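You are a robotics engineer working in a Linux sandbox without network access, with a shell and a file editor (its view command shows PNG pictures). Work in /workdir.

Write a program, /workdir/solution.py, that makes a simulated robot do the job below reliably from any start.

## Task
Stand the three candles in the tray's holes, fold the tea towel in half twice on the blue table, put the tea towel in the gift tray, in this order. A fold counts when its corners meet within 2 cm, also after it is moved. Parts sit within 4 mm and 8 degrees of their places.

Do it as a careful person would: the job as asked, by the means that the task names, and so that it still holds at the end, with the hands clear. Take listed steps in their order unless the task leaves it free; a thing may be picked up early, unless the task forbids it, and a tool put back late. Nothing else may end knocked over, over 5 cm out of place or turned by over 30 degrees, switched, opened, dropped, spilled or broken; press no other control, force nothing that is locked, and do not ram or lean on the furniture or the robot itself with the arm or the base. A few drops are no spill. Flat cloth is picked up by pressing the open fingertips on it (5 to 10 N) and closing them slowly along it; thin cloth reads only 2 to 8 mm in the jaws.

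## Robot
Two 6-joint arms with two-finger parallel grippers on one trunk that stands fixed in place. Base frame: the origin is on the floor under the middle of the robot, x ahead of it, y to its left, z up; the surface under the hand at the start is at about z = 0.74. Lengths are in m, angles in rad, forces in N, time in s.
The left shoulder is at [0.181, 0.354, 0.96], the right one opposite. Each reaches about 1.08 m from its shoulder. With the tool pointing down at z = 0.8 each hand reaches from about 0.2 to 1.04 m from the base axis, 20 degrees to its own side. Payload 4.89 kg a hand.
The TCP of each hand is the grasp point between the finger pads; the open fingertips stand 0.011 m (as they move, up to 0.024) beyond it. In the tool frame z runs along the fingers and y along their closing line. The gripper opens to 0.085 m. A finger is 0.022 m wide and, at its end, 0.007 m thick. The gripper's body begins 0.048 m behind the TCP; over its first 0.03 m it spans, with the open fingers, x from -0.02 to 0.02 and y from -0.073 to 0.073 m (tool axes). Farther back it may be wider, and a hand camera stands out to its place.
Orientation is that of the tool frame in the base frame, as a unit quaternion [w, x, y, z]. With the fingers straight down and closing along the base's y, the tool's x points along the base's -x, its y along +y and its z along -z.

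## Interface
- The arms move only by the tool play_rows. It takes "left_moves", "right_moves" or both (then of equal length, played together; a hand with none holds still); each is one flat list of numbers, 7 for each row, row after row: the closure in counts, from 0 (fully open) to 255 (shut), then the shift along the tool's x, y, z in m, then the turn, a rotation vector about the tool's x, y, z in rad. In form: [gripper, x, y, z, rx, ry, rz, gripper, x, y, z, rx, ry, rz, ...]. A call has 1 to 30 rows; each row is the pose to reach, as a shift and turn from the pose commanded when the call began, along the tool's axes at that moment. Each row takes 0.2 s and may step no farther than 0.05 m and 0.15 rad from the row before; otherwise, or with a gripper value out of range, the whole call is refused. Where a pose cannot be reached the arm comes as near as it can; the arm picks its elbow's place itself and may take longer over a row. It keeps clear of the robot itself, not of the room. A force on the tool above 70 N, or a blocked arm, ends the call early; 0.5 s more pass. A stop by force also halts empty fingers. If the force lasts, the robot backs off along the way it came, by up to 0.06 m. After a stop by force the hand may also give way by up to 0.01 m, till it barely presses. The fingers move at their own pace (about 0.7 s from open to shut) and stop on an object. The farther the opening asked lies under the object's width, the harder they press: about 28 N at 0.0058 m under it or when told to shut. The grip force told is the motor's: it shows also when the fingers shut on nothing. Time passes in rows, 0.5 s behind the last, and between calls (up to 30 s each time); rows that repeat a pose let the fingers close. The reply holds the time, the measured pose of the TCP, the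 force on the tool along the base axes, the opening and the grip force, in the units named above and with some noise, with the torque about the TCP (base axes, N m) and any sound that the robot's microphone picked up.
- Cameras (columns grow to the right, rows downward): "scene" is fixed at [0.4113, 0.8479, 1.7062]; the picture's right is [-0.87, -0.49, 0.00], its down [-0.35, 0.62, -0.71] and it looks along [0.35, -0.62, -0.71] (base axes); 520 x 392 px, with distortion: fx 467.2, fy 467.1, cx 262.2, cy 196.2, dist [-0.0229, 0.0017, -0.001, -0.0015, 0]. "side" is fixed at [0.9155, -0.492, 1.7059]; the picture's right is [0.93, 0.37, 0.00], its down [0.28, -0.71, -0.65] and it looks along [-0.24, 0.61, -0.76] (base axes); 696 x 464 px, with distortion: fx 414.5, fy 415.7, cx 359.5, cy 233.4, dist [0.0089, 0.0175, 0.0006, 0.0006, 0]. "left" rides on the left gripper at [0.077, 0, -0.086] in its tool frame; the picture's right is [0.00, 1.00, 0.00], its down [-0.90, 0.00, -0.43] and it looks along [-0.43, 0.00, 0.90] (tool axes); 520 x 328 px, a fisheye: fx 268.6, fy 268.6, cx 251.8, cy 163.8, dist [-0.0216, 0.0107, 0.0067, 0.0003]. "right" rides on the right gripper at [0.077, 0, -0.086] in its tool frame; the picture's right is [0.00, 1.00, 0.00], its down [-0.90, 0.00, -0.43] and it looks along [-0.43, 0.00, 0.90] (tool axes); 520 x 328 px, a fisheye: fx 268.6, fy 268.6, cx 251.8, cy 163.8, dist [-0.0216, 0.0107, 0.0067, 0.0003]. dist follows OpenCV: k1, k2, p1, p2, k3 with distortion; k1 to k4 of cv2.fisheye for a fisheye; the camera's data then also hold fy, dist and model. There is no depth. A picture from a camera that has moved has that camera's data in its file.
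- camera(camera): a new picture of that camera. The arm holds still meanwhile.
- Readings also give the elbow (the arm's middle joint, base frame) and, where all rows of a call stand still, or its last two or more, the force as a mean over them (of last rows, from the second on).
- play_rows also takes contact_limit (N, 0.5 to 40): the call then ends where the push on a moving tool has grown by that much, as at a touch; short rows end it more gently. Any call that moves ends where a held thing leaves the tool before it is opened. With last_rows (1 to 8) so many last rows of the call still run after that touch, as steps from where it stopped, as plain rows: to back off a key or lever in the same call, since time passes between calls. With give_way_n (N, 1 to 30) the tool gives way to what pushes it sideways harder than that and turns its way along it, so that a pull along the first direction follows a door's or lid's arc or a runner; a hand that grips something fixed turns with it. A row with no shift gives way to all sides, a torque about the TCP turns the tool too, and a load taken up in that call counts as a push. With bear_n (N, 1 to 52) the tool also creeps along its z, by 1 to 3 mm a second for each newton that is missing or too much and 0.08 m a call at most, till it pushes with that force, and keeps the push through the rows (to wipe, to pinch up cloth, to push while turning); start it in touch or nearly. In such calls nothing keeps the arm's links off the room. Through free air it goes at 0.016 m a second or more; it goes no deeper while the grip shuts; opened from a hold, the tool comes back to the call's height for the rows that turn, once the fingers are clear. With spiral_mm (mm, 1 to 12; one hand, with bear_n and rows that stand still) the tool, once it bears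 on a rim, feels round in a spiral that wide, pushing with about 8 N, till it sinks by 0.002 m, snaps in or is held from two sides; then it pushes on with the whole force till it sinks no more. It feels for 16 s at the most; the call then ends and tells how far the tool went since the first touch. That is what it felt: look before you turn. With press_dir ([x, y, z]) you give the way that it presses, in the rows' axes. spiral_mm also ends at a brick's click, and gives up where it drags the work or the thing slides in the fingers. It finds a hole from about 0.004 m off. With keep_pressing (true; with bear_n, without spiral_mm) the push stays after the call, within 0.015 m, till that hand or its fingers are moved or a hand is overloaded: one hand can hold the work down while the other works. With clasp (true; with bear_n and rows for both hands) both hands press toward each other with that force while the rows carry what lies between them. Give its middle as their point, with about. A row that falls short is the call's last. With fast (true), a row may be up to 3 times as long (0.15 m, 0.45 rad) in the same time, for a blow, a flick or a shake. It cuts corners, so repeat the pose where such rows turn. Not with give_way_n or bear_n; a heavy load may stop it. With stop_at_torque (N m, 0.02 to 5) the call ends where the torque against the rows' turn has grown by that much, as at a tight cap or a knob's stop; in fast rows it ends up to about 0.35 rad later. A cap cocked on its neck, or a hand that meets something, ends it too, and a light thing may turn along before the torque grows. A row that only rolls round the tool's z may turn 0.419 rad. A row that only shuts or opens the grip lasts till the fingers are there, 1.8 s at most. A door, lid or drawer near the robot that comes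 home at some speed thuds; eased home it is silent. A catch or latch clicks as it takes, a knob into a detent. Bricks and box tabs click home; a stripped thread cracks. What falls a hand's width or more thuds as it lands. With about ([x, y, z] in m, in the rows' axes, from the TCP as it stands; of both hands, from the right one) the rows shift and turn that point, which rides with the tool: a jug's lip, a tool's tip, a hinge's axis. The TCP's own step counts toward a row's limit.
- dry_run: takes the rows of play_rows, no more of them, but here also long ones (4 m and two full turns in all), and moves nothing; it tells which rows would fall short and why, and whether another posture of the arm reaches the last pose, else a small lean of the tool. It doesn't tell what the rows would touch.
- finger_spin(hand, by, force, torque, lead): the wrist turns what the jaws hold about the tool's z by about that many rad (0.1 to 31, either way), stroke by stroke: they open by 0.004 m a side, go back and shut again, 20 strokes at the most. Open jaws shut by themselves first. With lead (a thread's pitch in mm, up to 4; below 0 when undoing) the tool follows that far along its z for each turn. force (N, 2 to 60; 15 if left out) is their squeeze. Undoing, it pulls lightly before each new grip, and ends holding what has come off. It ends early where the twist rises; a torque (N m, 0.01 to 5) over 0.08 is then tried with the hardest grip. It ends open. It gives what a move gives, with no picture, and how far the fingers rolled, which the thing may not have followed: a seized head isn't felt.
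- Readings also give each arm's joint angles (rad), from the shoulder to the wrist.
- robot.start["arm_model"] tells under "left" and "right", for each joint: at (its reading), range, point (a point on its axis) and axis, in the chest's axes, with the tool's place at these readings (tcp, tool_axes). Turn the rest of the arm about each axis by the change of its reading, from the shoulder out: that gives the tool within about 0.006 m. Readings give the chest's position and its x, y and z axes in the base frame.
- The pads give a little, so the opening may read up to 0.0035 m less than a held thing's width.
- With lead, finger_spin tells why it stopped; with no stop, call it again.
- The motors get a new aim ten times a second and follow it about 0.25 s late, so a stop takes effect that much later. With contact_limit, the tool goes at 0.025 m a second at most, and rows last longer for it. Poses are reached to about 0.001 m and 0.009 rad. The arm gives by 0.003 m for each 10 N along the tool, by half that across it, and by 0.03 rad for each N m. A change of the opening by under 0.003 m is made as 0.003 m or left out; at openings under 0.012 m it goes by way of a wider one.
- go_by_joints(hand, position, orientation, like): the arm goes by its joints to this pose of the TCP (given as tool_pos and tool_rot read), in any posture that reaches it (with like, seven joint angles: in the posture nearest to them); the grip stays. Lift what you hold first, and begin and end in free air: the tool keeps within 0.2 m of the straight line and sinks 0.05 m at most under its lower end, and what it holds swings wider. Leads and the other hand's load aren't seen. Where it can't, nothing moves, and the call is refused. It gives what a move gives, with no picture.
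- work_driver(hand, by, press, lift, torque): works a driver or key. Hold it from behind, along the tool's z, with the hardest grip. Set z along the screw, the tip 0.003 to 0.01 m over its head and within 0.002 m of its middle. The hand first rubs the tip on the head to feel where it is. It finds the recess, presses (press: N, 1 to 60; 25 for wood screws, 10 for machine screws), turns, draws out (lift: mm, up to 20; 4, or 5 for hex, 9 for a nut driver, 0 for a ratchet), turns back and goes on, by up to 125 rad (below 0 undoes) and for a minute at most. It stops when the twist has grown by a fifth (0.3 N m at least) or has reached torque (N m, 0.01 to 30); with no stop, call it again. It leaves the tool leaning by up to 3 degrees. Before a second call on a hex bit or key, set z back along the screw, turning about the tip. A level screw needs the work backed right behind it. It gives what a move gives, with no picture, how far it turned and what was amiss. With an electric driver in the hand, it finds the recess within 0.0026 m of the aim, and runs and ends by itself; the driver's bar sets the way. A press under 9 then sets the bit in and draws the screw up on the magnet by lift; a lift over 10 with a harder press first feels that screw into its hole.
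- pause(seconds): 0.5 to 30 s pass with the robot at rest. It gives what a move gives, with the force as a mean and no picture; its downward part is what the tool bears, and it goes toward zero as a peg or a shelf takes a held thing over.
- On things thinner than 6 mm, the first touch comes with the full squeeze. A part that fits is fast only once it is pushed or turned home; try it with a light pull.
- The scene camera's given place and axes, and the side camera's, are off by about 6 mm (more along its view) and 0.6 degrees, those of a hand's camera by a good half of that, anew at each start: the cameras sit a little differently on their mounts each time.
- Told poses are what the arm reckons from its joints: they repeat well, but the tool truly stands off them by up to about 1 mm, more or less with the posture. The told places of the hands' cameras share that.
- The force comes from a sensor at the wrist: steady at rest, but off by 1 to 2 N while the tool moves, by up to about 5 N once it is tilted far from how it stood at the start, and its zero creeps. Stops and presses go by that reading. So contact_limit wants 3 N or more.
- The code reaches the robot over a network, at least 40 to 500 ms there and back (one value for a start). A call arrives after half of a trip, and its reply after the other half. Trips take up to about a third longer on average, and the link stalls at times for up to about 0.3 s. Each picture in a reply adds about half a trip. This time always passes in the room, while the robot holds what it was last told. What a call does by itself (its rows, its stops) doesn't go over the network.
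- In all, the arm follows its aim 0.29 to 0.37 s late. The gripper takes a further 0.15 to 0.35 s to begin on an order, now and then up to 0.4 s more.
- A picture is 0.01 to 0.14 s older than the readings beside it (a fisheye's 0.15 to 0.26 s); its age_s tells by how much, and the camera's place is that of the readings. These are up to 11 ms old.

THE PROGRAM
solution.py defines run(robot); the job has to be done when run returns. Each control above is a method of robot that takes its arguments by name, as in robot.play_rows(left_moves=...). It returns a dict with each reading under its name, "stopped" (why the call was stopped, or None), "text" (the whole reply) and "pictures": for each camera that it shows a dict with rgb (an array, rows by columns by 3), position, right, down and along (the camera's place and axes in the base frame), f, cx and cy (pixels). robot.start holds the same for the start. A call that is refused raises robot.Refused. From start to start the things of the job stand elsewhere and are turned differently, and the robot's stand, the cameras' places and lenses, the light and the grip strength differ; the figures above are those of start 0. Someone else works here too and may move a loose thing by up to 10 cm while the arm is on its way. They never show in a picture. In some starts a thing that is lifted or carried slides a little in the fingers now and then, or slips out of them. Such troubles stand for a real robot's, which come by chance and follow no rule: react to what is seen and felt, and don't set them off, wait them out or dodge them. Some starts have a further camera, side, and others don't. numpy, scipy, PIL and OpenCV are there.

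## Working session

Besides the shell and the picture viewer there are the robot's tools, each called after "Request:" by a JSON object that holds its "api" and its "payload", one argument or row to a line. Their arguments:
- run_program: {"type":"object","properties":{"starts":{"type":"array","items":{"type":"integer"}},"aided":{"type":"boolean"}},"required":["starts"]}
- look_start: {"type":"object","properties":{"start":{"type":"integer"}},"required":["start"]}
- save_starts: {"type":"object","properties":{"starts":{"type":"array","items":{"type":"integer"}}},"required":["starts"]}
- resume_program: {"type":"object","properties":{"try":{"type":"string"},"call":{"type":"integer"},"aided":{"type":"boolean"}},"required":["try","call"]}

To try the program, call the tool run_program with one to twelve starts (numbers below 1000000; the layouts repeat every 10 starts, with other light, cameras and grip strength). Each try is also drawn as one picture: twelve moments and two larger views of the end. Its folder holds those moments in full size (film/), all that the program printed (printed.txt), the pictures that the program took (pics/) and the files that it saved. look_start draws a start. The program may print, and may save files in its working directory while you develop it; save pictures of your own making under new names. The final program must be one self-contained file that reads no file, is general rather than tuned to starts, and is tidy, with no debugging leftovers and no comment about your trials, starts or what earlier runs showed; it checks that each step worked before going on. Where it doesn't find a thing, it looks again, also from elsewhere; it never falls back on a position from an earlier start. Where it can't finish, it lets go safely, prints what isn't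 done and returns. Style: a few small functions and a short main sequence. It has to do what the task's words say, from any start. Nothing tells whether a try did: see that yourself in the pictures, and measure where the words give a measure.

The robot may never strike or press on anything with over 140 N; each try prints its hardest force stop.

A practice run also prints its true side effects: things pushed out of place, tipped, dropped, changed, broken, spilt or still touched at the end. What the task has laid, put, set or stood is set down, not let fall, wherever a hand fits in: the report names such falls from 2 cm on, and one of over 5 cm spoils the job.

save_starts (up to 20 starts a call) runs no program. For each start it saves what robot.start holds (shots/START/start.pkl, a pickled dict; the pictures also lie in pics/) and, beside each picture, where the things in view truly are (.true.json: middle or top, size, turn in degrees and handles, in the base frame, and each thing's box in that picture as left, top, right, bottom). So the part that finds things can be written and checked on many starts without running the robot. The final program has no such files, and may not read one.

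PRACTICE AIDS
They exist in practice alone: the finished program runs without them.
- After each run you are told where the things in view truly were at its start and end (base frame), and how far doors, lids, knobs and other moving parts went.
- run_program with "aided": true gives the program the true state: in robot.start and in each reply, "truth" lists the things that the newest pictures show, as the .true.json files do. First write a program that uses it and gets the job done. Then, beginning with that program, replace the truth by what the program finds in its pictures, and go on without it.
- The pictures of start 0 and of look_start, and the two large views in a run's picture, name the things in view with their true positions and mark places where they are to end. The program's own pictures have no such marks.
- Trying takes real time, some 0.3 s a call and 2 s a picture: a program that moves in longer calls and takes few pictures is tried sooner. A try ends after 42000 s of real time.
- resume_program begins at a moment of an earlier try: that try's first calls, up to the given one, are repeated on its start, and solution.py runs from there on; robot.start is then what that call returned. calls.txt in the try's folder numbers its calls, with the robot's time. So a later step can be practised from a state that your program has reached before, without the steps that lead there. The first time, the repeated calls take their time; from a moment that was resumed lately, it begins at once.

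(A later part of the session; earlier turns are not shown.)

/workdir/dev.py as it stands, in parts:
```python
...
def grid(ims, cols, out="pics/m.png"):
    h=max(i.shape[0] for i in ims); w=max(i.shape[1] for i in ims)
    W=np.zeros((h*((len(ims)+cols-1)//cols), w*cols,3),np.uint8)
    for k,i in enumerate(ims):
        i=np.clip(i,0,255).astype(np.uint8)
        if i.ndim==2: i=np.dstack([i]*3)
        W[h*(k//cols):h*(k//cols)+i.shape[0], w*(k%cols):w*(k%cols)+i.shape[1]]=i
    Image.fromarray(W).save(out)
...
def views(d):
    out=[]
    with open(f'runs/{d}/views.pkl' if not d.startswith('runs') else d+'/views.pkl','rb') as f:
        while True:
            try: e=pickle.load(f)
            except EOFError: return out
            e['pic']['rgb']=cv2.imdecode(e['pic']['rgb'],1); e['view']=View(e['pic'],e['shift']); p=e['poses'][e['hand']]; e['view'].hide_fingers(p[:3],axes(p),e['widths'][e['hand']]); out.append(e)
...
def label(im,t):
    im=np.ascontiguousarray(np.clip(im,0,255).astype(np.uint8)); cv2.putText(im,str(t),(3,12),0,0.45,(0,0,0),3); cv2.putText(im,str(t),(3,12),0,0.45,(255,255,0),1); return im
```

```bash
cd /workdir && cat src/view.py src/scene.py
```

```text
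class View:
    """A picture with its camera's geometry."""

    def __init__(self, picture, shift=(0, 0, 0)):
        self.rgb = np.asarray(picture["rgb"], np.float32)
        self.lens = picture
        self.axes = np.array([picture["right"], picture["down"], picture["along"]], float)
        self.position = np.array(picture["position"], float) + shift
        self.clear = np.ones(self.rgb.shape[:2], np.float32)

    def hide_fingers(self, place, tool, width):
        """Marks the pixels that the hand's own fingers cover, and those outside the lens's circle."""
        pad, tip = width / 2, 0.026 - 1.8 * width ** 2
        finger = np.array([[x * half, y, z] for x in (-1, 1) for half, y, z in (
            (0.013, pad - 0.002, tip), (0.013, pad + 0.01, tip), (0.02, pad + 0.04, tip - 0.035),
            (0.02, pad - 0.002, -0.045), (0.02, pad + 0.06, -0.06))])
        for side in (1, -1):
            outline = cv2.convexHull(np.int32(self.pixels(place + finger * [1, side, 1] @ tool.T)))
            cv2.fillConvexPoly(self.clear, outline, 0)
        rows, columns = np.indices(self.clear.shape)
        self.clear[(np.hypot(columns - self.lens["cx"], rows - self.lens["cy"]) > 1.05 * self.lens["f"])
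                   | (rows > 0.9 * len(rows))] = 0

    def pixels(self, points):
        """Where points of the base frame appear: (column, row)."""
        lens = self.lens
        x, y, z = np.moveaxis((np.asarray(points, float) - self.position) @ self.axes.T, -1, 0)
        off_axis = np.hypot(x, y) + 1e-12
        angle = np.arctan2(off_axis, z)
        k = list(lens.get("dist", [0] * 5))
        if lens.get("model") == "fisheye":
            radius = angle * np.polyval([k[3], k[2], k[1], k[0], 1], angle ** 2)
        else:
            radius = np.tan(np.minimum(angle, 1.2))
            radius = radius * np.polyval([k[4], k[1], k[0], 1], radius ** 2)
        return np.stack([lens["cx"] - 0.5 + lens["f"] * radius * x / off_axis,
                         lens["cy"] - 0.5 + lens.get("fy", lens["f"]) * radius * y / off_axis], -1)

    def sample(self, image, points, outside=0):
        """The image's values at the places where these points appear."""
        spots = self.pixels(points).astype(np.float32)
        values = cv2.remap(image, spots.reshape(-1, spots.shape[-2], 2), None, cv2.INTER_LINEAR,
                           borderValue=(outside,) * 4)
        return values.reshape(spots.shape[:-1] + image.shape[2:])

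    def excess(self, more, less):
        """By what share one colour channel exceeds another, at each pixel."""
        a, b = self.rgb[..., "rgb".index(more)], self.rgb[..., "rgb".index(less)]
        return (a - b) / (a + b + 8)

    def blue(self):
        """From 0 to 1: how much each pixel looks like the table top."""
        return np.clip(np.minimum(self.excess("b", "r") / 0.14, self.excess("g", "r") / 0.08), 0, 1)

    def pink(self):
        """From 0 to 1: how much each pixel looks like the tray's insert or the towel's stripes."""
        return np.clip(np.minimum(self.excess("r", "g") / 0.3, self.excess("b", "g") / 0.08 + 0.3), 0, 1)

    def amber(self):
        """From 0 to 1: how much each pixel looks like the candles' glass."""
        return np.clip(np.minimum((self.excess("r", "g") - 0.15) / 0.06, (self.excess("g", "b") - 0.01) / 0.08), 0, 1)


def at_height(xy, z):
    xy = np.asarray(xy, float)
    return np.concatenate([xy, np.full(xy.shape[:-1] + (1,), z)], -1)


def best_shift(score, dimensions, span, steps=9):
    """The shift within +-span with the highest score (which takes many shifts at once), and that score."""
    grid = np.stack(np.meshgrid(*[np.linspace(-1, 1, steps)] * dimensions), -1).reshape(-1, dimensions)
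    shift = np.zeros(dimensions)
    while span > 0.0002:
        scores = score(shift + span * grid)
        shift, span = shift + span * grid[scores.argmax()], span * 2.5 / (steps - 1)
    return shift, scores.max()


def mount_error(view, place, tool, width):
    """How far the hand's camera sits from its told place (tool axes), from the outline of the open fingers."""
    def outline(grow):
        side, tip, pad = 0.011 + grow, 0.011 + grow, width / 2 - grow
        corners = np.array([[-side, pad, -0.012], [-side, pad, tip], [side, pad, tip],
                            [side, pad + 0.007 + 2 * grow, tip], [side, pad + 0.007 + 2 * grow, 0.002]])
        finger = np.vstack([np.linspace(a, b, 14)[2:-2] for a, b in zip(corners, corners[1:])])
        return place + np.vstack([finger, finger * [1, -1, 1]]) @ tool.T

    shade = np.log(cv2.GaussianBlur(view.rgb[..., 2], (0, 0), 0.8) + 40)

    def contrast(shifts):
        moved = (shifts @ tool.T)[:, None]
        step = view.sample(shade, outline(0.0006) - moved) - view.sample(shade, outline(-0.0006) - moved)
        return np.tanh(step / 0.4).mean(axis=1)

    return best_shift(contrast, 3, 0.01, 21)


def circle(radius, count=48):
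    return radius * towards(np.linspace(0, 2 * np.pi, count, endpoint=False)).T


def fit_disc(view, around, guess, radius, z, span=0.012):
    """The middle of a level disc that shows as a gap in the image `around`, and how clear its rim is."""
    def contrast(shifts):
        middles = (guess + shifts)[:, None]
        outer, inner = (view.sample(around, at_height(middles + circle(radius + d), z)) for d in (0.002, -0.002))
        return (outer - inner).mean(axis=1)

    shift, clarity = best_shift(contrast, 2, span, 13)
    return guess + shift, clarity


CANDLE_RADIUS, CANDLE_HEIGHT = 0.022, 0.071
TRAY_FLOOR, INSERT_TOP, TRAY_RIM = TABLE_Z + 0.005, TABLE_Z + 0.025, TABLE_Z + 0.04
HOLE_RADIUS, HOLE_PITCH = 0.023, 0.074


class Frame:
    """Plane coordinates: v runs along `deep`, and u to the left of it."""

    def __init__(self, origin, deep):
        self.origin, self.deep, self.left = np.array(origin, float), unit(deep), across(unit(deep))
        self.yaw = heading(deep)

    def at(self, u, v):
        return self.origin + np.multiply.outer(u, self.left) + np.multiply.outer(v, self.deep)

    def uv(self, xy):
        return (np.asarray(xy)[..., :2] - self.origin) @ np.array([self.left, self.deep]).T

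    def grid(self, u_range, v_range, step):
        return self.at(*np.meshgrid(np.arange(*u_range, step), np.arange(*v_range, step)))


def disc(radius):
    """A round kernel with this radius in pixels."""
    size = 2 * int(round(radius)) + 1
    return cv2.getStructuringElement(cv2.MORPH_ELLIPSE, (size, size))


def opened(mask, radius):
    return cv2.morphologyEx(mask.astype(np.uint8), cv2.MORPH_OPEN, disc(radius)) > 0


def closed(mask, radius):
    return cv2.morphologyEx(mask.astype(np.uint8), cv2.MORPH_CLOSE, disc(radius)) > 0


def largest(mask):
    labels, count = ndimage.label(mask)
    return labels == 1 + np.bincount(labels.ravel(), minlength=2)[1:].argmax()


def bounding_box(points):
    """Middle, direction of the long side, length and width of the smallest rectangle round these points."""
    corners = cv2.boxPoints(cv2.minAreaRect(np.float32(points))).astype(float)
    short, long = sorted((corners[1] - corners[0], corners[2] - corners[1]), key=np.linalg.norm)
    return corners.mean(axis=0), unit(long + 1e-9), np.linalg.norm(long), np.linalg.norm(short)


def table_points(views):
    """The places in the table's plane that show the blue top."""
    grid = Frame((0, 0), (1, 0)).grid((-1.6, 1.6), (-0.6, 1.6), 0.005)
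    blue = np.max([view.sample(view.blue(), at_height(grid, TABLE_Z)) for view in views], axis=0)
    return grid[largest(opened(blue > 0.5, 3))]


def find_table(views):
    """A frame at the middle of the table's near edge, or None."""
    points = table_points(views)
    if len(points) < 8000:
        return None
    middle, lengthwise, length, depth = bounding_box(points)
    deep = across(lengthwise) * np.sign(across(lengthwise) @ middle)
    table = Frame(middle - deep * depth / 2, deep)
    table.length, table.depth = length, depth
    return table


def table_grid(table, step, margin=0.0):
    return table.grid((-table.length / 2 + margin, table.length / 2 - margin), (margin, table.depth - margin), step)


def find_tray(view, table):
    """A frame at the middle hole of the insert, with the open part of the tray towards -v; or None."""
    grid = table_grid(table, 0.002)
    pink = opened(view.sample(view.pink(), at_height(grid, INSERT_TOP)) > 0.6, 2)
    insert = largest(closed(pink, 8)) & pink
    if insert.sum() < 1200:
        return None
    middle, row, length, width = bounding_box(grid[insert])
    if not (0.2 < length < 0.26 and 0.055 < width < 0.13):
        return None
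    sides = [Frame(middle, sign * across(row)) for sign in (1, -1)]
    wood = view.excess("g", "b")
    return max(sides, key=lambda tray: view.sample(wood, at_height(tray.grid((-0.08, 0.08), (-0.12, -0.07), 0.01),
                                                                   TRAY_FLOOR)).mean())


def in_tray(tray, xy, margin=0.0):
    u, v = np.moveaxis(tray.uv(xy), -1, 0)
    return (np.abs(u) < 0.118 + margin) & (v < 0.046 + margin) & (v > -0.334 - margin)


def lid_surround(view):
    """An image that is low on the candles' gold lids and high on the table."""
    return -np.clip(view.excess("r", "b"), -0.15, 0.15) / 0.3


def is_lid(view, middle, z):
    """Whether an even gold disc shows here."""
    lid = at_height(middle + np.vstack([circle(0.006), circle(0.012), circle(0.017)]), z)
    red, yellow = (view.sample(view.excess(*pair), lid) for pair in ("rg", "gb"))
    return np.mean((np.abs(red - 0.055) < 0.07) & (yellow > 0) & (yellow < 0.42)) > 0.85 and np.mean(yellow > 0.07) > 0.3


def find_candles(view, table, tray):
    """The candles that stand on the table, clearest first."""
    step, top = 0.002, TABLE_Z + CANDLE_HEIGHT
    grid = table.grid((-table.length / 2, table.length / 2), (-0.02, table.depth - 0.12), step)
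    surround, blue = lid_surround(view), view.blue()
    radii = np.hypot(*np.mgrid[-14:15, -14:15]) * step
    inner, outer = (np.abs(radii - CANDLE_RADIUS - d) < 0.0015 for d in (-0.003, 0.003))
    rim = cv2.filter2D(view.sample(surround, at_height(grid, top)), -1, outer / outer.sum() - inner / inner.sum())
    peaks = (rim == ndimage.maximum_filter(rim, 31)) & (rim > 0.3) & ~in_tray(tray, grid, 0.01)
    candles = []
    for spot in grid[peaks][np.argsort(-rim[peaks])]:
        middle, _ = fit_disc(view, surround, spot, CANDLE_RADIUS - 0.001, top, 0.004)
        beside = view.sample(blue, at_height(middle + circle(0.031), top)) > 0.5
        if is_lid(view, middle, top) and (beside & np.roll(beside, len(beside) // 2)).mean() > 0.06:
            candles.append(middle)
    return candles


def find_fallen(view, table, tray):
    """A candle that lies on its side: its middle and the direction of its foot; or None."""
    grid = table_grid(table, 0.003, 0.012)
    amber, blue = view.amber() * view.clear, view.blue()
    glass = opened(view.sample(amber, at_height(grid, TABLE_Z + 1.6 * CANDLE_RADIUS)) > 0.5, 1)
    pale = np.clip(1 - np.abs(view.excess("r", "b")) / 0.2, 0, 1) * (1 - blue) * view.clear
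    labels, count = ndimage.label(glass)
    fits = []
    for index in np.argsort(-np.bincount(labels.ravel())[1:])[:4] + 1:
        spot = grid[labels == index].mean(axis=0)
        z = (TRAY_FLOOR if in_tray(tray, spot) else TABLE_Z) + CANDLE_RADIUS

        def likeness(shifts):
            """shifts: x, y and a hundredth of the foot's direction."""
            foot = towards(100 * shifts[:, 2] + turn).T[:, None]
            middle = (spot + shifts[:, :2])[:, None] + offset * foot

            def band(image, lengthwise, sideways, lift):
                a, b = (np.ravel(values)[:, None] for values in np.meshgrid(lengthwise, sideways))
                points = at_height(middle + a * foot + b * foot[..., ::-1] * [-1, 1], z + lift)
                return view.sample(image, points).mean(axis=1)

            top, whole = ([-0.012, -0.004, 0.004, 0.012], 0.018), np.linspace(-0.028, 0.028, 6)
            return (band(amber, [0.019, 0.025, 0.031], *top) + band(pale, [-0.008, 0, 0.008], *top)
                    + 0.5 * (band(amber, [-0.021], *top) - band(amber, [-0.032], *top))
                    + band(blue, whole, [-0.026, 0.026], 0) - band(blue, whole, [-0.018, 0.018], 0)
                    + 0.5 * (band(blue, [-0.04, 0.04], *top) - band(blue, [-0.032, 0.032], *top)))

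        offset = -0.025
        for turn in np.arange(0, 2 * np.pi, 0.6):
            shift, score = best_shift(likeness, 3, 0.008, 7)
            foot = towards(100 * shift[2] + turn)
            fits.append((score, spot + shift[:2] + offset * foot, foot))
    score, middle, foot = max(fits, key=lambda fit: fit[0], default=(0, None, None))
    view.score = score  # dev
    return (middle, foot) if score > 1.9 else None


def held_lid_height(view, pose):
    """How high the lid of the candle between the fingers is, from where its far rim shows."""
    heights = pose[2] + np.arange(-0.02, 0.03, 0.001)
    rim = pose[:2] + CANDLE_RADIUS * towards(pose[3])
    gold = view.sample(view.excess("g", "b"), np.column_stack([np.tile(rim, (len(heights), 1)), heights]))
    return heights[np.cumsum(np.sign(gold - 0.09)).argmax()]
```

```bash
cd /workdir && cat src/candles.py dev.py mont.py
```

```text
CANDLE_GRIP = CANDLE_HEIGHT - 0.008  # the grasp point above the candle's foot
CLEAR_Z = TABLE_Z + 0.14  # empty fingers pass over everything at this height


class Scene:
    """What is known of the table and the things on it."""

    def __init__(self, table, tray):
        self.table, self.tray = table, tray
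        self.candles, self.clutter = [], np.zeros((0, 2))


def reach_pose(hand, xy, z, tilt=None, yaw=None, spare=0.012, most=0.6):
    """The pose at this point with the least tilt (or the given one) that the arm reaches; None if there is none."""
    for lean in np.arange(0, most + 0.01, 0.05) if tilt is None else [tilt]:
        pose = np.array([*xy, z, bearing(hand, xy) if yaw is None else yaw, lean])
        if spare_reach(hand, pose) > spare:
            return pose
    return None


def raised(pose, z):
    return np.array([*pose[:2], z, *pose[3:]])


def rest_pose(hand):
    """Out of the other arm's way, in front of the hand's own shoulder."""
    xy = arm_base(hand)[:2] + 0.5 * towards(0.1 * SIDE[hand])
    return np.array([*xy, TABLE_Z + 0.3, bearing(hand, xy), 0.0])


def route(arms, hand, goal):
    """The way of an empty hand to a pose: up first, and down last."""
    here = arms.aim[hand]
    way = [raised(here, CLEAR_Z)] if here[2] < CLEAR_Z - 0.01 else []
    return way + ([raised(goal, CLEAR_Z)] if goal[2] < CLEAR_Z - 0.01 else []) + [goal]


def go(arms, hand, goal, opening=JAW_SPAN):
    """Takes an empty hand to a pose, and the other one out of its way."""
    other = OTHER[hand]
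    ways = {hand: route(arms, hand, goal)}
    if np.linalg.norm(arms.aim[other][:2] - goal[:2]) < 0.45:
        ways[other] = route(arms, other, rest_pose(other))
        if np.linalg.norm(arms.aim[other][:2] - arms.aim[hand][:2]) < 0.45:
            arms.move({other: ways.pop(other)})
    return arms.move(ways, jaws={hand: opening})


def survey(arms, middle, yaw, distance=0.6):
    """One view of each half of the table."""
    poses = {hand: view_pose(hand, at_height(middle + 0.27 * SIDE[hand] * across(towards(yaw)), TABLE_Z),
                             distance, yaw, slant=0.3) for hand in HANDS}
    poses = {hand: pose for hand, pose in poses.items() if pose is not None}
    arms.move({hand: route(arms, hand, pose) for hand, pose in poses.items()}, jaws=dict.fromkeys(poses, JAW_SPAN))
    return [arms.look(hand) for hand in poses]


def note_things(scene, views):
    """Updates the standing candles and the covered places of the table from these views."""
    scene.candles = []
    for view in views:
        for candle in find_candles(view, scene.table, scene.tray):
            if (np.linalg.norm(candle - view.position[:2]) < 0.65
                    and all(np.linalg.norm(candle - known) > 0.035 for known in scene.candles)):
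                scene.candles.append(candle)
    grid = table_grid(scene.table, 0.005, 0.015)
    blue = np.max([view.sample(view.blue(), at_height(grid, TABLE_Z)) for view in views], axis=0)
    scene.clutter = grid[opened(blue < 0.4, 2)]


def find_scene(arms):
    start = [View(picture) for name, picture in arms.robot.start["pictures"].items()]
    middle = np.median(table_points(start), axis=0)
    views = survey(arms, middle - 0.12 * unit(middle), heading(middle))
    table = find_table(views)
    trays = [find_tray(view, table) for view in reversed(views)]
    scene = Scene(table, next(tray for tray in trays if tray))
    note_things(scene, views)
    return scene


def relay_spot(scene, candle):
    """A free place on the table that both hands reach."""
    grid = table_grid(scene.table, 0.01, 0.06).reshape(-1, 2)
    others = scene.clutter[np.linalg.norm(scene.clutter - candle, axis=1) > 0.07]
    room = np.minimum(spatial.KDTree(others).query(grid)[0], 0.07)
    far = np.max([np.linalg.norm(grid - arm_base(hand)[:2], axis=1) for hand in HANDS], axis=0)
    cost = 8 * np.maximum(far - 0.9, 0) - 25 * room + 0.5 * np.linalg.norm(grid - candle, axis=1) + 10 * (far > 1.015)
    return grid[cost.argmin()]


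def carry_height(scene, start, end):
    """How high a candle's foot must be to pass over what lies between two places."""
    way = np.linspace(start, end, 60)
    others = scene.clutter[np.linalg.norm(scene.clutter - start, axis=1) > 0.07]
    others = others[~in_tray(scene.tray, others, 0.04)]
    if len(others) and spatial.KDTree(others).query(way)[0].min() < 0.04:
        return TABLE_Z + 0.1
    return TRAY_RIM + 0.015 if in_tray(scene.tray, way, 0.04).any() else TABLE_Z + 0.02


def holds_candle(arms, hand):
    return 0.036 < arms.width(hand) < 0.05


def sight_candle(arms, scene, hand, spot):
    """Looks closely for a standing candle near this spot and returns its exact place, or None."""
    for _ in range(3):
        pose = view_pose(hand, at_height(spot, TABLE_Z + CANDLE_HEIGHT), 0.23, slant=0.3, offset=0.3)
        go(arms, hand, pose)
        seen = find_candles(arms.look(hand), scene.table, scene.tray)
        nearest = min(seen, key=lambda candle: np.linalg.norm(candle - spot), default=None)
        if nearest is None or np.linalg.norm(nearest - spot) < 0.03:
            return nearest
        spot = nearest
    return None


def carry_candle(arms, scene, hand, start, end, floor):
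    """Takes the candle at start and brings it over end. Returns whether the hand still holds it."""
    height = carry_height(scene, start, end) + CANDLE_GRIP
    poses = [reach_pose(hand, xy, z) for xy in (start, end) for z in (TABLE_Z + CANDLE_GRIP, CLEAR_Z)]
    if any(pose is None for pose in poses):
        return False
    tilt = max(pose[4] for pose in poses)
    grasp, place = (reach_pose(hand, xy, TABLE_Z + CANDLE_GRIP, tilt, spare=-1) for xy in (start, end))
    go(arms, hand, raised(grasp, grasp[2] + 0.036), 0.068)
    if arms.move({hand: [grasp]}, contact_limit=5):
        return False
    arms.grip({hand: 0.03})
    arms.log(f"grasped {start} for {end} height {height:.3f}", hand)  # dev
    if holds_candle(arms, hand):
        arms.move({hand: [raised(grasp, height), raised(place, height), raised(place, floor + CANDLE_GRIP + 0.018)]},
                  speed=0.2)
    arms.log("carried", hand)  # dev
    return holds_candle(arms, hand)


def let_go(arms, hand):
    arms.grip({hand: 0.056})
    arms.move({hand: [raised(arms.aim[hand], max(CLEAR_Z, arms.aim[hand][2]))]})


def lower_candle(arms, hand, floor):
    """Lowers the held candle till it touches; returns how high its foot then is above floor."""
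    arms.move({hand: [raised(arms.aim[hand], floor + CANDLE_GRIP - 0.004)]}, contact_limit=4)
    arms.log("lowered " + arms.text()[:40], hand)  # dev
    return arms.pose(hand)[2] - CANDLE_GRIP - floor


def seat_candle(arms, hand):
    """Lowers the held candle into the hole under it, feeling for the hole if it meets the rim."""
    if lower_candle(arms, hand, TRAY_FLOOR) > 0.004:
        down = axes(arms.aim[hand]).T @ [0, 0, -1]
        arms.play({hand: [(arms.aim[hand], arms.jaws[hand])] * 2}, bear_n=8, spiral_mm=5, press_dir=list(map(float, down)))
        arms.log("spiral " + arms.text(), hand)  # dev


def sight_holes(arms, scene, hand):
    """Looks closely at the insert; returns the places of its empty holes."""
    go(arms, hand, view_pose(hand, at_height(scene.tray.origin, INSERT_TOP), 0.26, scene.tray.yaw, 0.2, 0.25))
    view = arms.look(hand)
    scene.tray = find_tray(view, scene.table) or scene.tray
    shade = np.log(view.rgb[..., 0] + 10)
    fits = [fit_disc(view, shade, scene.tray.at(k * HOLE_PITCH, 0.003), HOLE_RADIUS, INSERT_TOP) for k in (-1, 0, 1)]
    arms.log(f"holes {fits}")  # dev
    return [hole for hole, clarity in fits if clarity > 0.35]


def place_candles(arms, scene):
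    for _ in range(8):
        holes = sight_holes(arms, scene, "right")
        if not holes:
            return True
        if not scene.candles:
            note_things(scene, survey(arms, scene.table.at(0.03, 0.22), scene.table.yaw))
            arms.log(f"candles {scene.candles}")  # dev
            if not scene.candles:
                return False
        scene.candles.sort(key=lambda candle: -np.linalg.norm(candle - arm_base("right")[:2]))
        spot = scene.candles.pop()
        if reach_pose("right", spot, CLEAR_Z, most=0.5) is None:
            spot = sight_candle(arms, scene, "left", spot)
            if spot is None:
                continue
            scene.clutter = scene.clutter[np.linalg.norm(scene.clutter - spot, axis=1) > 0.07]
            relay = relay_spot(scene, spot)
            if carry_candle(arms, scene, "left", spot, relay, TABLE_Z):
                lower_candle(arms, "left", TABLE_Z)
            else:
                arms.look("left")  # dev
            let_go(arms, "left")
            spot = relay
        spot = sight_candle(arms, scene, "right", spot)
        if spot is None:
            continue
        if carry_candle(arms, scene, "right", spot, holes[0], INSERT_TOP):
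            arms.look("right")  # dev
            seat_candle(arms, "right")
        else:
            arms.look("right")  # dev
        let_go(arms, "right")
    return False
import glob, json, pickle, os, sys
for f in ("core","view","scene"):
    exec(open(f"/workdir/src/{f}.py").read())
from PIL import Image
def grid(ims, cols, out="pics/m.png"):
    h=max(i.shape[0] for i in ims); w=max(i.shape[1] for i in ims)
    W=np.zeros((h*((len(ims)+cols-1)//cols), w*cols,3),np.uint8)
    for k,i in enumerate(ims):
        i=np.clip(i,0,255).astype(np.uint8)
        if i.ndim==2: i=np.dstack([i]*3)
        W[h*(k//cols):h*(k//cols)+i.shape[0], w*(k%cols):w*(k%cols)+i.shape[1]]=i
    Image.fromarray(W).save(out)
def logs(pat):
    return {d.split('start')[-1]: pickle.load(open(d+'/log.pkl','rb')) for d in sorted(glob.glob(f'runs/{pat}'), key=lambda d:int(d.split('start')[-1].split('_')[0])) if os.path.exists(d+'/log.pkl')}
def views(d):
    out=[]
    with open(f'runs/{d}/views.pkl' if not d.startswith('runs') else d+'/views.pkl','rb') as f:
        while True:
            try: e=pickle.load(f)
            except EOFError: return out
            e['pic']['rgb']=cv2.imdecode(e['pic']['rgb'],1); e['view']=View(e['pic'],e['shift']); p=e['poses'][e['hand']]; e['view'].hide_fingers(p[:3],axes(p),e['widths'][e['hand']]); out.append(e)
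def true_table(es):
    t=[x for e in es for x in (e['truth'] or []) if x['name']=='blue table'][0]; d=towards(np.radians(t['yaw']+90))
    T=Frame(np.array(t['top'][:2])-0.34*d,d); T.length=1.3; T.depth=.7; return T
def label(im,t):
    im=np.ascontiguousarray(np.clip(im,0,255).astype(np.uint8)); cv2.putText(im,str(t),(3,12),0,0.45,(0,0,0),3); cv2.putText(im,str(t),(3,12),0,0.45,(255,255,0),1); return im
import sys, glob, os
from PIL import Image, ImageDraw
def mont(files, out, cols=3, w=520, h=392):
    rows=(len(files)+cols-1)//cols
    W=Image.new('RGB',(w*cols,h*rows))
    for i,f in enumerate(files):
        im=Image.open(f).convert('RGB'); s=min(w/im.width,h/im.height); im=im.resize((int(im.width*s),int(im.height*s)),Image.LANCZOS)
        d=ImageDraw.Draw(im); t=f.split('/')[1][-12:]+' '+os.path.basename(f)[:-4] if f.startswith('runs') else os.path.basename(f); d.rectangle((0,0,6*len(t)+4,11),fill='black'); d.text((2,0),t,fill='yellow')
        W.paste(im,(w*(i%cols),h*(i//cols)))
    W.save(out)
if __name__=='__main__':
    cols,w,h=map(int,sys.argv[1].split(','))
    mont(sys.argv[2:],'pics/m.png',cols,w,h)
```

```bash
cd /workdir && cat exp.py | head -50; python3 - <<'E'
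import json,glob
d=json.load(open(glob.glob('shots/0/pics/*scene.true.json')[0]))
for x in (d if isinstance(d,list) else d.get('things',d)):
    if 'towel' in json.dumps(x) : print(json.dumps(x))
E
ls runs/005*/ runs/005*/pics | head -60
```

```text
def run(robot):
    arms = Arms(robot)
    scene = find_scene(arms)
    arms.log(f"table {scene.table.origin} {scene.table.yaw:.3f} candles {scene.candles} mount {arms.mount}")
    print(place_candles(arms, scene))
{"name": "tea towel", "centre": [0.901, 0.202, 0.765], "corners": [[0.783, 0.162, 0.741], [0.926, 0.108, 0.741], [1.019, 0.278, 0.741], [0.897, 0.334, 0.755]], "top_z": 0.822, "own_corners": [[1.019, 0.278, 0.741], [0.942, 0.158, 0.741], [0.789, 0.153, 0.741], [0.863, 0.262, 0.792]], "lies_open": 0.23, "box": [168, 204, 270, 274]}
runs/005_start8/:
calls.txt
film
film.png
pics
printed.txt
solution.py

runs/005_start8/pics:
000_left.json
000_left.png
000_right.json
000_right.png
000_scene.json
000_scene.png
000_side.json
000_side.png
002_left.json
002_left.png
006_left.json
006_left.png
010_left.json
010_left.png
013_left.json
013_left.png
015_left.json
015_left.png
018_scene.json
018_scene.png
019_side.json
019_side.png
020_left.json
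020_left.png
022_right.json
022_right.png
```

View /workdir/start0/pics/000_side.png

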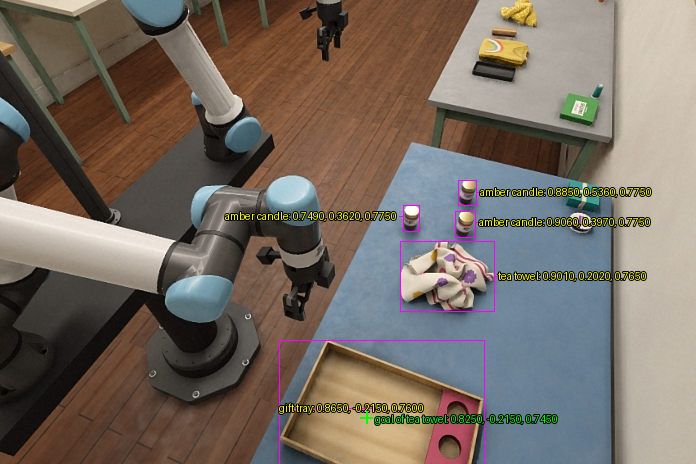

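View /workdir/runs/005_start8/film.png

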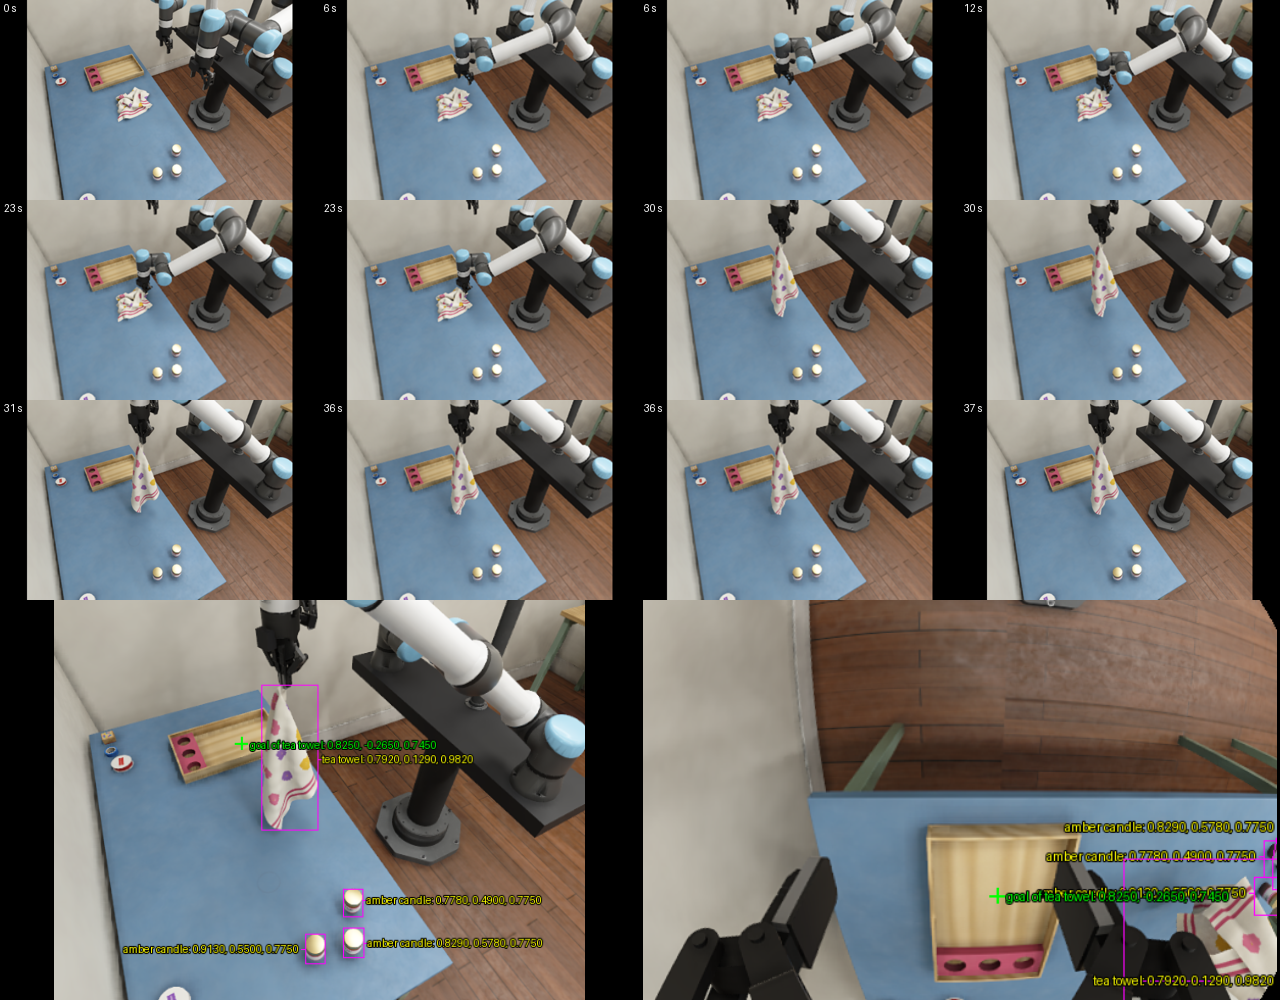

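```bash
cd /workdir && cat runs/005_start8/calls.txt | cut -c1-200; cat runs/005_start8/printed.txt | cut -c1-400 | head -40; python3 - <<'E'
import json,glob
for s in range(20):
    fs=glob.glob(f'shots/{s}/pics/*.true.json')
    for f in fs:
        d=json.load(open(f))
        t=[x for x in (d if isinstance(d,list) else d.get('things',d)) if x['name']=='tea towel']
        if t: print(s,t[0]['centre'],t[0]['own_corners'],t[0]['lies_open'],t[0]['top_z']); break
E
```

```text
1 3.6 s play_rows
2 4.2 s camera
3 6.3 s play_rows
4 9.4 s play_rows
5 9.9 s camera
6 11.8 s play_rows
7 13.7 s play_rows
8 14.2 s camera
9 22.8 s play_rows
10 23.3 s camera
11 25.7 s play_rows
12 26.2 s camera
13 30.4 s play_rows
14 31.0 s camera
15 31.7 s camera
16 32.5 s camera
17 35.7 s pause
18 36.3 s camera
[{'name': 'amber candle', 'centre': [0.829, 0.578, 0.775], 'size': [0.044, 0.044, 0.071], 'yaw': 94.0, 'tilt': 0, 'foot_top_z': [0.74, 0.811]}, {'name': 'amber candle', 'centre': [0.913, 0.55, 0.775], 'size': [0.044, 0.044, 0.071], 'yaw': 41.0, 'tilt': 0, 'foot_top_z': [0.74, 0.811]}, {'name': 'amber candle', 'centre': [0.778, 0.49, 0.775], 'size': [0.044, 0.044, 0.071], 'yaw': 105.0, 'tilt': 0, '
clock: 3.6
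left_tool_pos: [0.7951, 0.0677, 1.0013]
left_tool_rot: [0.0, 0.0, 1.0, 0.0]
left_wrist_force: [0.1, -0.2, 0.1]
left_moment: [0.02, 0.03, -0.02]
left_grip_width: 0.0853
left_grip_force: 0.0
left_joint angles: [0.281, 0.826, 0.0, 0.759, 1.583, 1.571, 0.283]
left_elbow: [0.3579, 0.327, 1.2482]
right_tool_pos: [0.4995, -0.3501, 1.0999]
right_tool_rot: [0.0, 0.0, 1.0, 0.0]
right_wrist_force: [-0.3, -0.5, 0.1]
right_moment: [0.07, -0.03, 0.0]
right_grip_width: 0.0853
right_grip_force: 0.1
right_joint angles: [-0.148, -0.155, 0.0, 1.822, 1.669, 1.571, -0.148]
right_elbow: [-0.0039, -0.4029, 1.38]
left joints allow a turn about the tool's z of: [3.316, -2.618]
right joints allow a turn about the tool's z of: [3.142, -2.793]
chest position: [0.0001, -0.0001, 0.96]
chest axes: [[1.0, 0.0, 0.0], [0.0, 1.0, 0.0], [0.0, 0.0, 1.0]] []
[  13.1s clk 3.6] over l:[0.7951 0.0677 1.0013] w=0.0853 F=[ 0.1 -0.2  0.1] r:[ 0.4995 -0.3501  1.0999] w=0.0853 F=[-0.3 -0.5  0.1]
[  16.3s clk 3.6] look l:[0.7951 0.0677 1.0013] w=0.0853 F=[ 0.1 -0.2  0.1] r:[ 0.4995 -0.3501  1.0999] w=0.0853 F=[-0.3 -0.5  0.1]
[  47.5s clk 11.8] low l:[0.7418 0.0228 0.7751] w=0.0400 F=[ 0.  -0.3  0.1] r:[ 0.4995 -0.3501  1.0999] w=0.0853 F=[-0.2 -0.6 -0.2]
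[  65.6s clk 13.7] STOPPED stopped in row 1 (left hand): the force on the tool changed by as much as was asked; the commanded pose now lies on the row's line, as far along as the tool got l:[0.7422 0.0229 0.7649] w=0.0400 F=[-0.3 -0.3  1.8] r:[ 0.4994 -0.3501  1.0999] w=0.0853 F=[-0.2 -0.4  0. ]
[  65.6s clk 13.7] touch l:[0.7422 0.0229 0.7649] w=0.0400 F=[-0.3 -0.3  1.8] r:[ 0.4994 -0.3501  1.0999] w=0.0853 F=[-0.2 -0.4  0. ]
clock: 13.7
left_tool_pos: [0.7422, 0.0229, 0.7649]
left_tool_rot: [0.001, -0.186, 0.983, -0.001]
left_wrist_force: [-0.3, -0.3, 1.8]
left_moment: [0.07, 0.0, 0.01]
left_grip_width: 0.04
left_grip_force: 0.6
left_joint angles: [0.356, 0.939, 0.0, 1.182, 2.122, 1.571, 0.73]
left_elbow: [0.3788, 0.2941, 1.211]
right_tool_pos: [0.4994, -0.3501, 1.0999]
right_tool_rot: [0.0, 0.0, 1.0, 0.0]
right_wrist_force: [-0.2, -0.4, 0.0]
right_moment: [0.05, -0.02, 0.0]
0 [0.901, 0.202, 0.765] [[1.019, 0.278, 0.741], [0.942, 0.158, 0.741], [0.789, 0.153, 0.741], [0.863, 0.262, 0.792]] 0.23 0.822
1 [0.634, -0.41, 0.765] [[0.774, -0.461, 0.741], [0.638, -0.466, 0.741], [0.543, -0.347, 0.746], [0.672, -0.269, 0.741]] 0.25 0.828
2 [0.846, 0.015, 0.764] [[0.977, 0.08, 0.741], [0.869, -0.035, 0.741], [0.717, -0.025, 0.741], [0.857, 0.107, 0.764]] 0.23 0.818
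3 [0.73, 0.155, 0.764] [[0.851, 0.257, 0.741], [0.782, 0.121, 0.741], [0.623, 0.076, 0.741], [0.681, 0.262, 0.751]] 0.27 0.819
4 [0.946, 0.028, 0.765] [[1.045, 0.14, 0.741], [0.991, 0.004, 0.741], [0.846, -0.046, 0.741], [0.916, 0.082, 0.798]] 0.22 0.822
5 [0.816, 0.042, 0.763] [[0.943, 0.12, 0.741], [0.861, -0.001, 0.741], [0.704, -0.03, 0.741], [0.783, 0.123, 0.758]] 0.23 0.82
6 [0.774, -0.097, 0.763] [[0.892, -0.006, 0.741], [0.829, -0.137, 0.741], [0.655, -0.161, 0.741], [0.755, -0.02, 0.774]] 0.24 0.818
7 [0.836, 0.011, 0.764] [[0.957, 0.085, 0.741], [0.861, -0.041, 0.741], [0.731, -0.012, 0.741], [0.823, 0.061, 0.79]] 0.23 0.826
8 [0.855, 0.067, 0.762] [[0.979, 0.164, 0.741], [0.894, 0.039, 0.741], [0.728, 0.017, 0.741], [0.807, 0.142, 0.768]] 0.23 0.813
9 [0.75, 0.089, 0.763] [[0.891, 0.159, 0.741], [0.775, 0.043, 0.741], [0.642, 0.102, 0.741], [0.65, 0.223, 0.741]] 0.27 0.818
10 [0.901, 0.202, 0.765] [[1.019, 0.278, 0.741], [0.942, 0.158, 0.741], [0.789, 0.153, 0.741], [0.863, 0.262, 0.792]] 0.23 0.822
11 [0.634, -0.41, 0.765] [[0.774, -0.461, 0.741], [0.638, -0.466, 0.741], [0.543, -0.347, 0.746], [0.672, -0.269, 0.741]] 0.25 0.828
12 [0.846, 0.015, 0.764] [[0.977, 0.08, 0.741], [0.869, -0.035, 0.741], [0.717, -0.025, 0.741], [0.857, 0.107, 0.764]] 0.23 0.818
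13 [0.73, 0.155, 0.764] [[0.851, 0.257, 0.741], [0.782, 0.121, 0.741], [0.623, 0.076, 0.741], [0.681, 0.262, 0.751]] 0.27 0.819
14 [0.946, 0.028, 0.765] [[1.045, 0.14, 0.741], [0.991, 0.003, 0.741], [0.846, -0.046, 0.741], [0.916, 0.082, 0.798]] 0.22 0.822
15 [0.816, 0.042, 0.763] [[0.943, 0.12, 0.741], [0.861, -0.001, 0.741], [0.704, -0.03, 0.741], [0.783, 0.123, 0.758]] 0.23 0.82
16 [0.774, -0.097, 0.763] [[0.892, -0.006, 0.741], [0.829, -0.137, 0.741], [0.655, -0.161, 0.741], [0.755, -0.02, 0.774]] 0.24 0.818
17 [0.836, 0.011, 0.764] [[0.957, 0.085, 0.741], [0.861, -0.041, 0.741], [0.731, -0.012, 0.741], [0.823, 0.061, 0.79]] 0.23 0.826
18 [0.855, 0.067, 0.762] [[0.979, 0.164, 0.741], [0.894, 0.039, 0.741], [0.728, 0.017, 0.741], [0.807, 0.142, 0.768]] 0.23 0.813
19 [0.75, 0.09, 0.763] [[0.891, 0.159, 0.741], [0.775, 0.043, 0.741], [0.642, 0.102, 0.741], [0.65, 0.223, 0.741]] 0.27 0.818
```

```bash
cd /workdir && cat > t1.py <<'E'
exec(open('dev.py').read())
ims=[]
for s in range(20,30):
    try: es=views(f'007_start{s}')
    except Exception as e: continue
    hv=[e for e in es if e['hand']=='right' and 0.036<e['widths']['right']<0.05]
    for e in hv[:3:2]:
        ims.append(label(cv2.resize(e['view'].rgb,(390,246),interpolation=cv2.INTER_AREA),f"{s} #{e['call']} {np.round(e['poses']['right'][2:],2)}"))
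grid(ims[:12],3)
E
python3 t1.py
```

```text
(no output)
```

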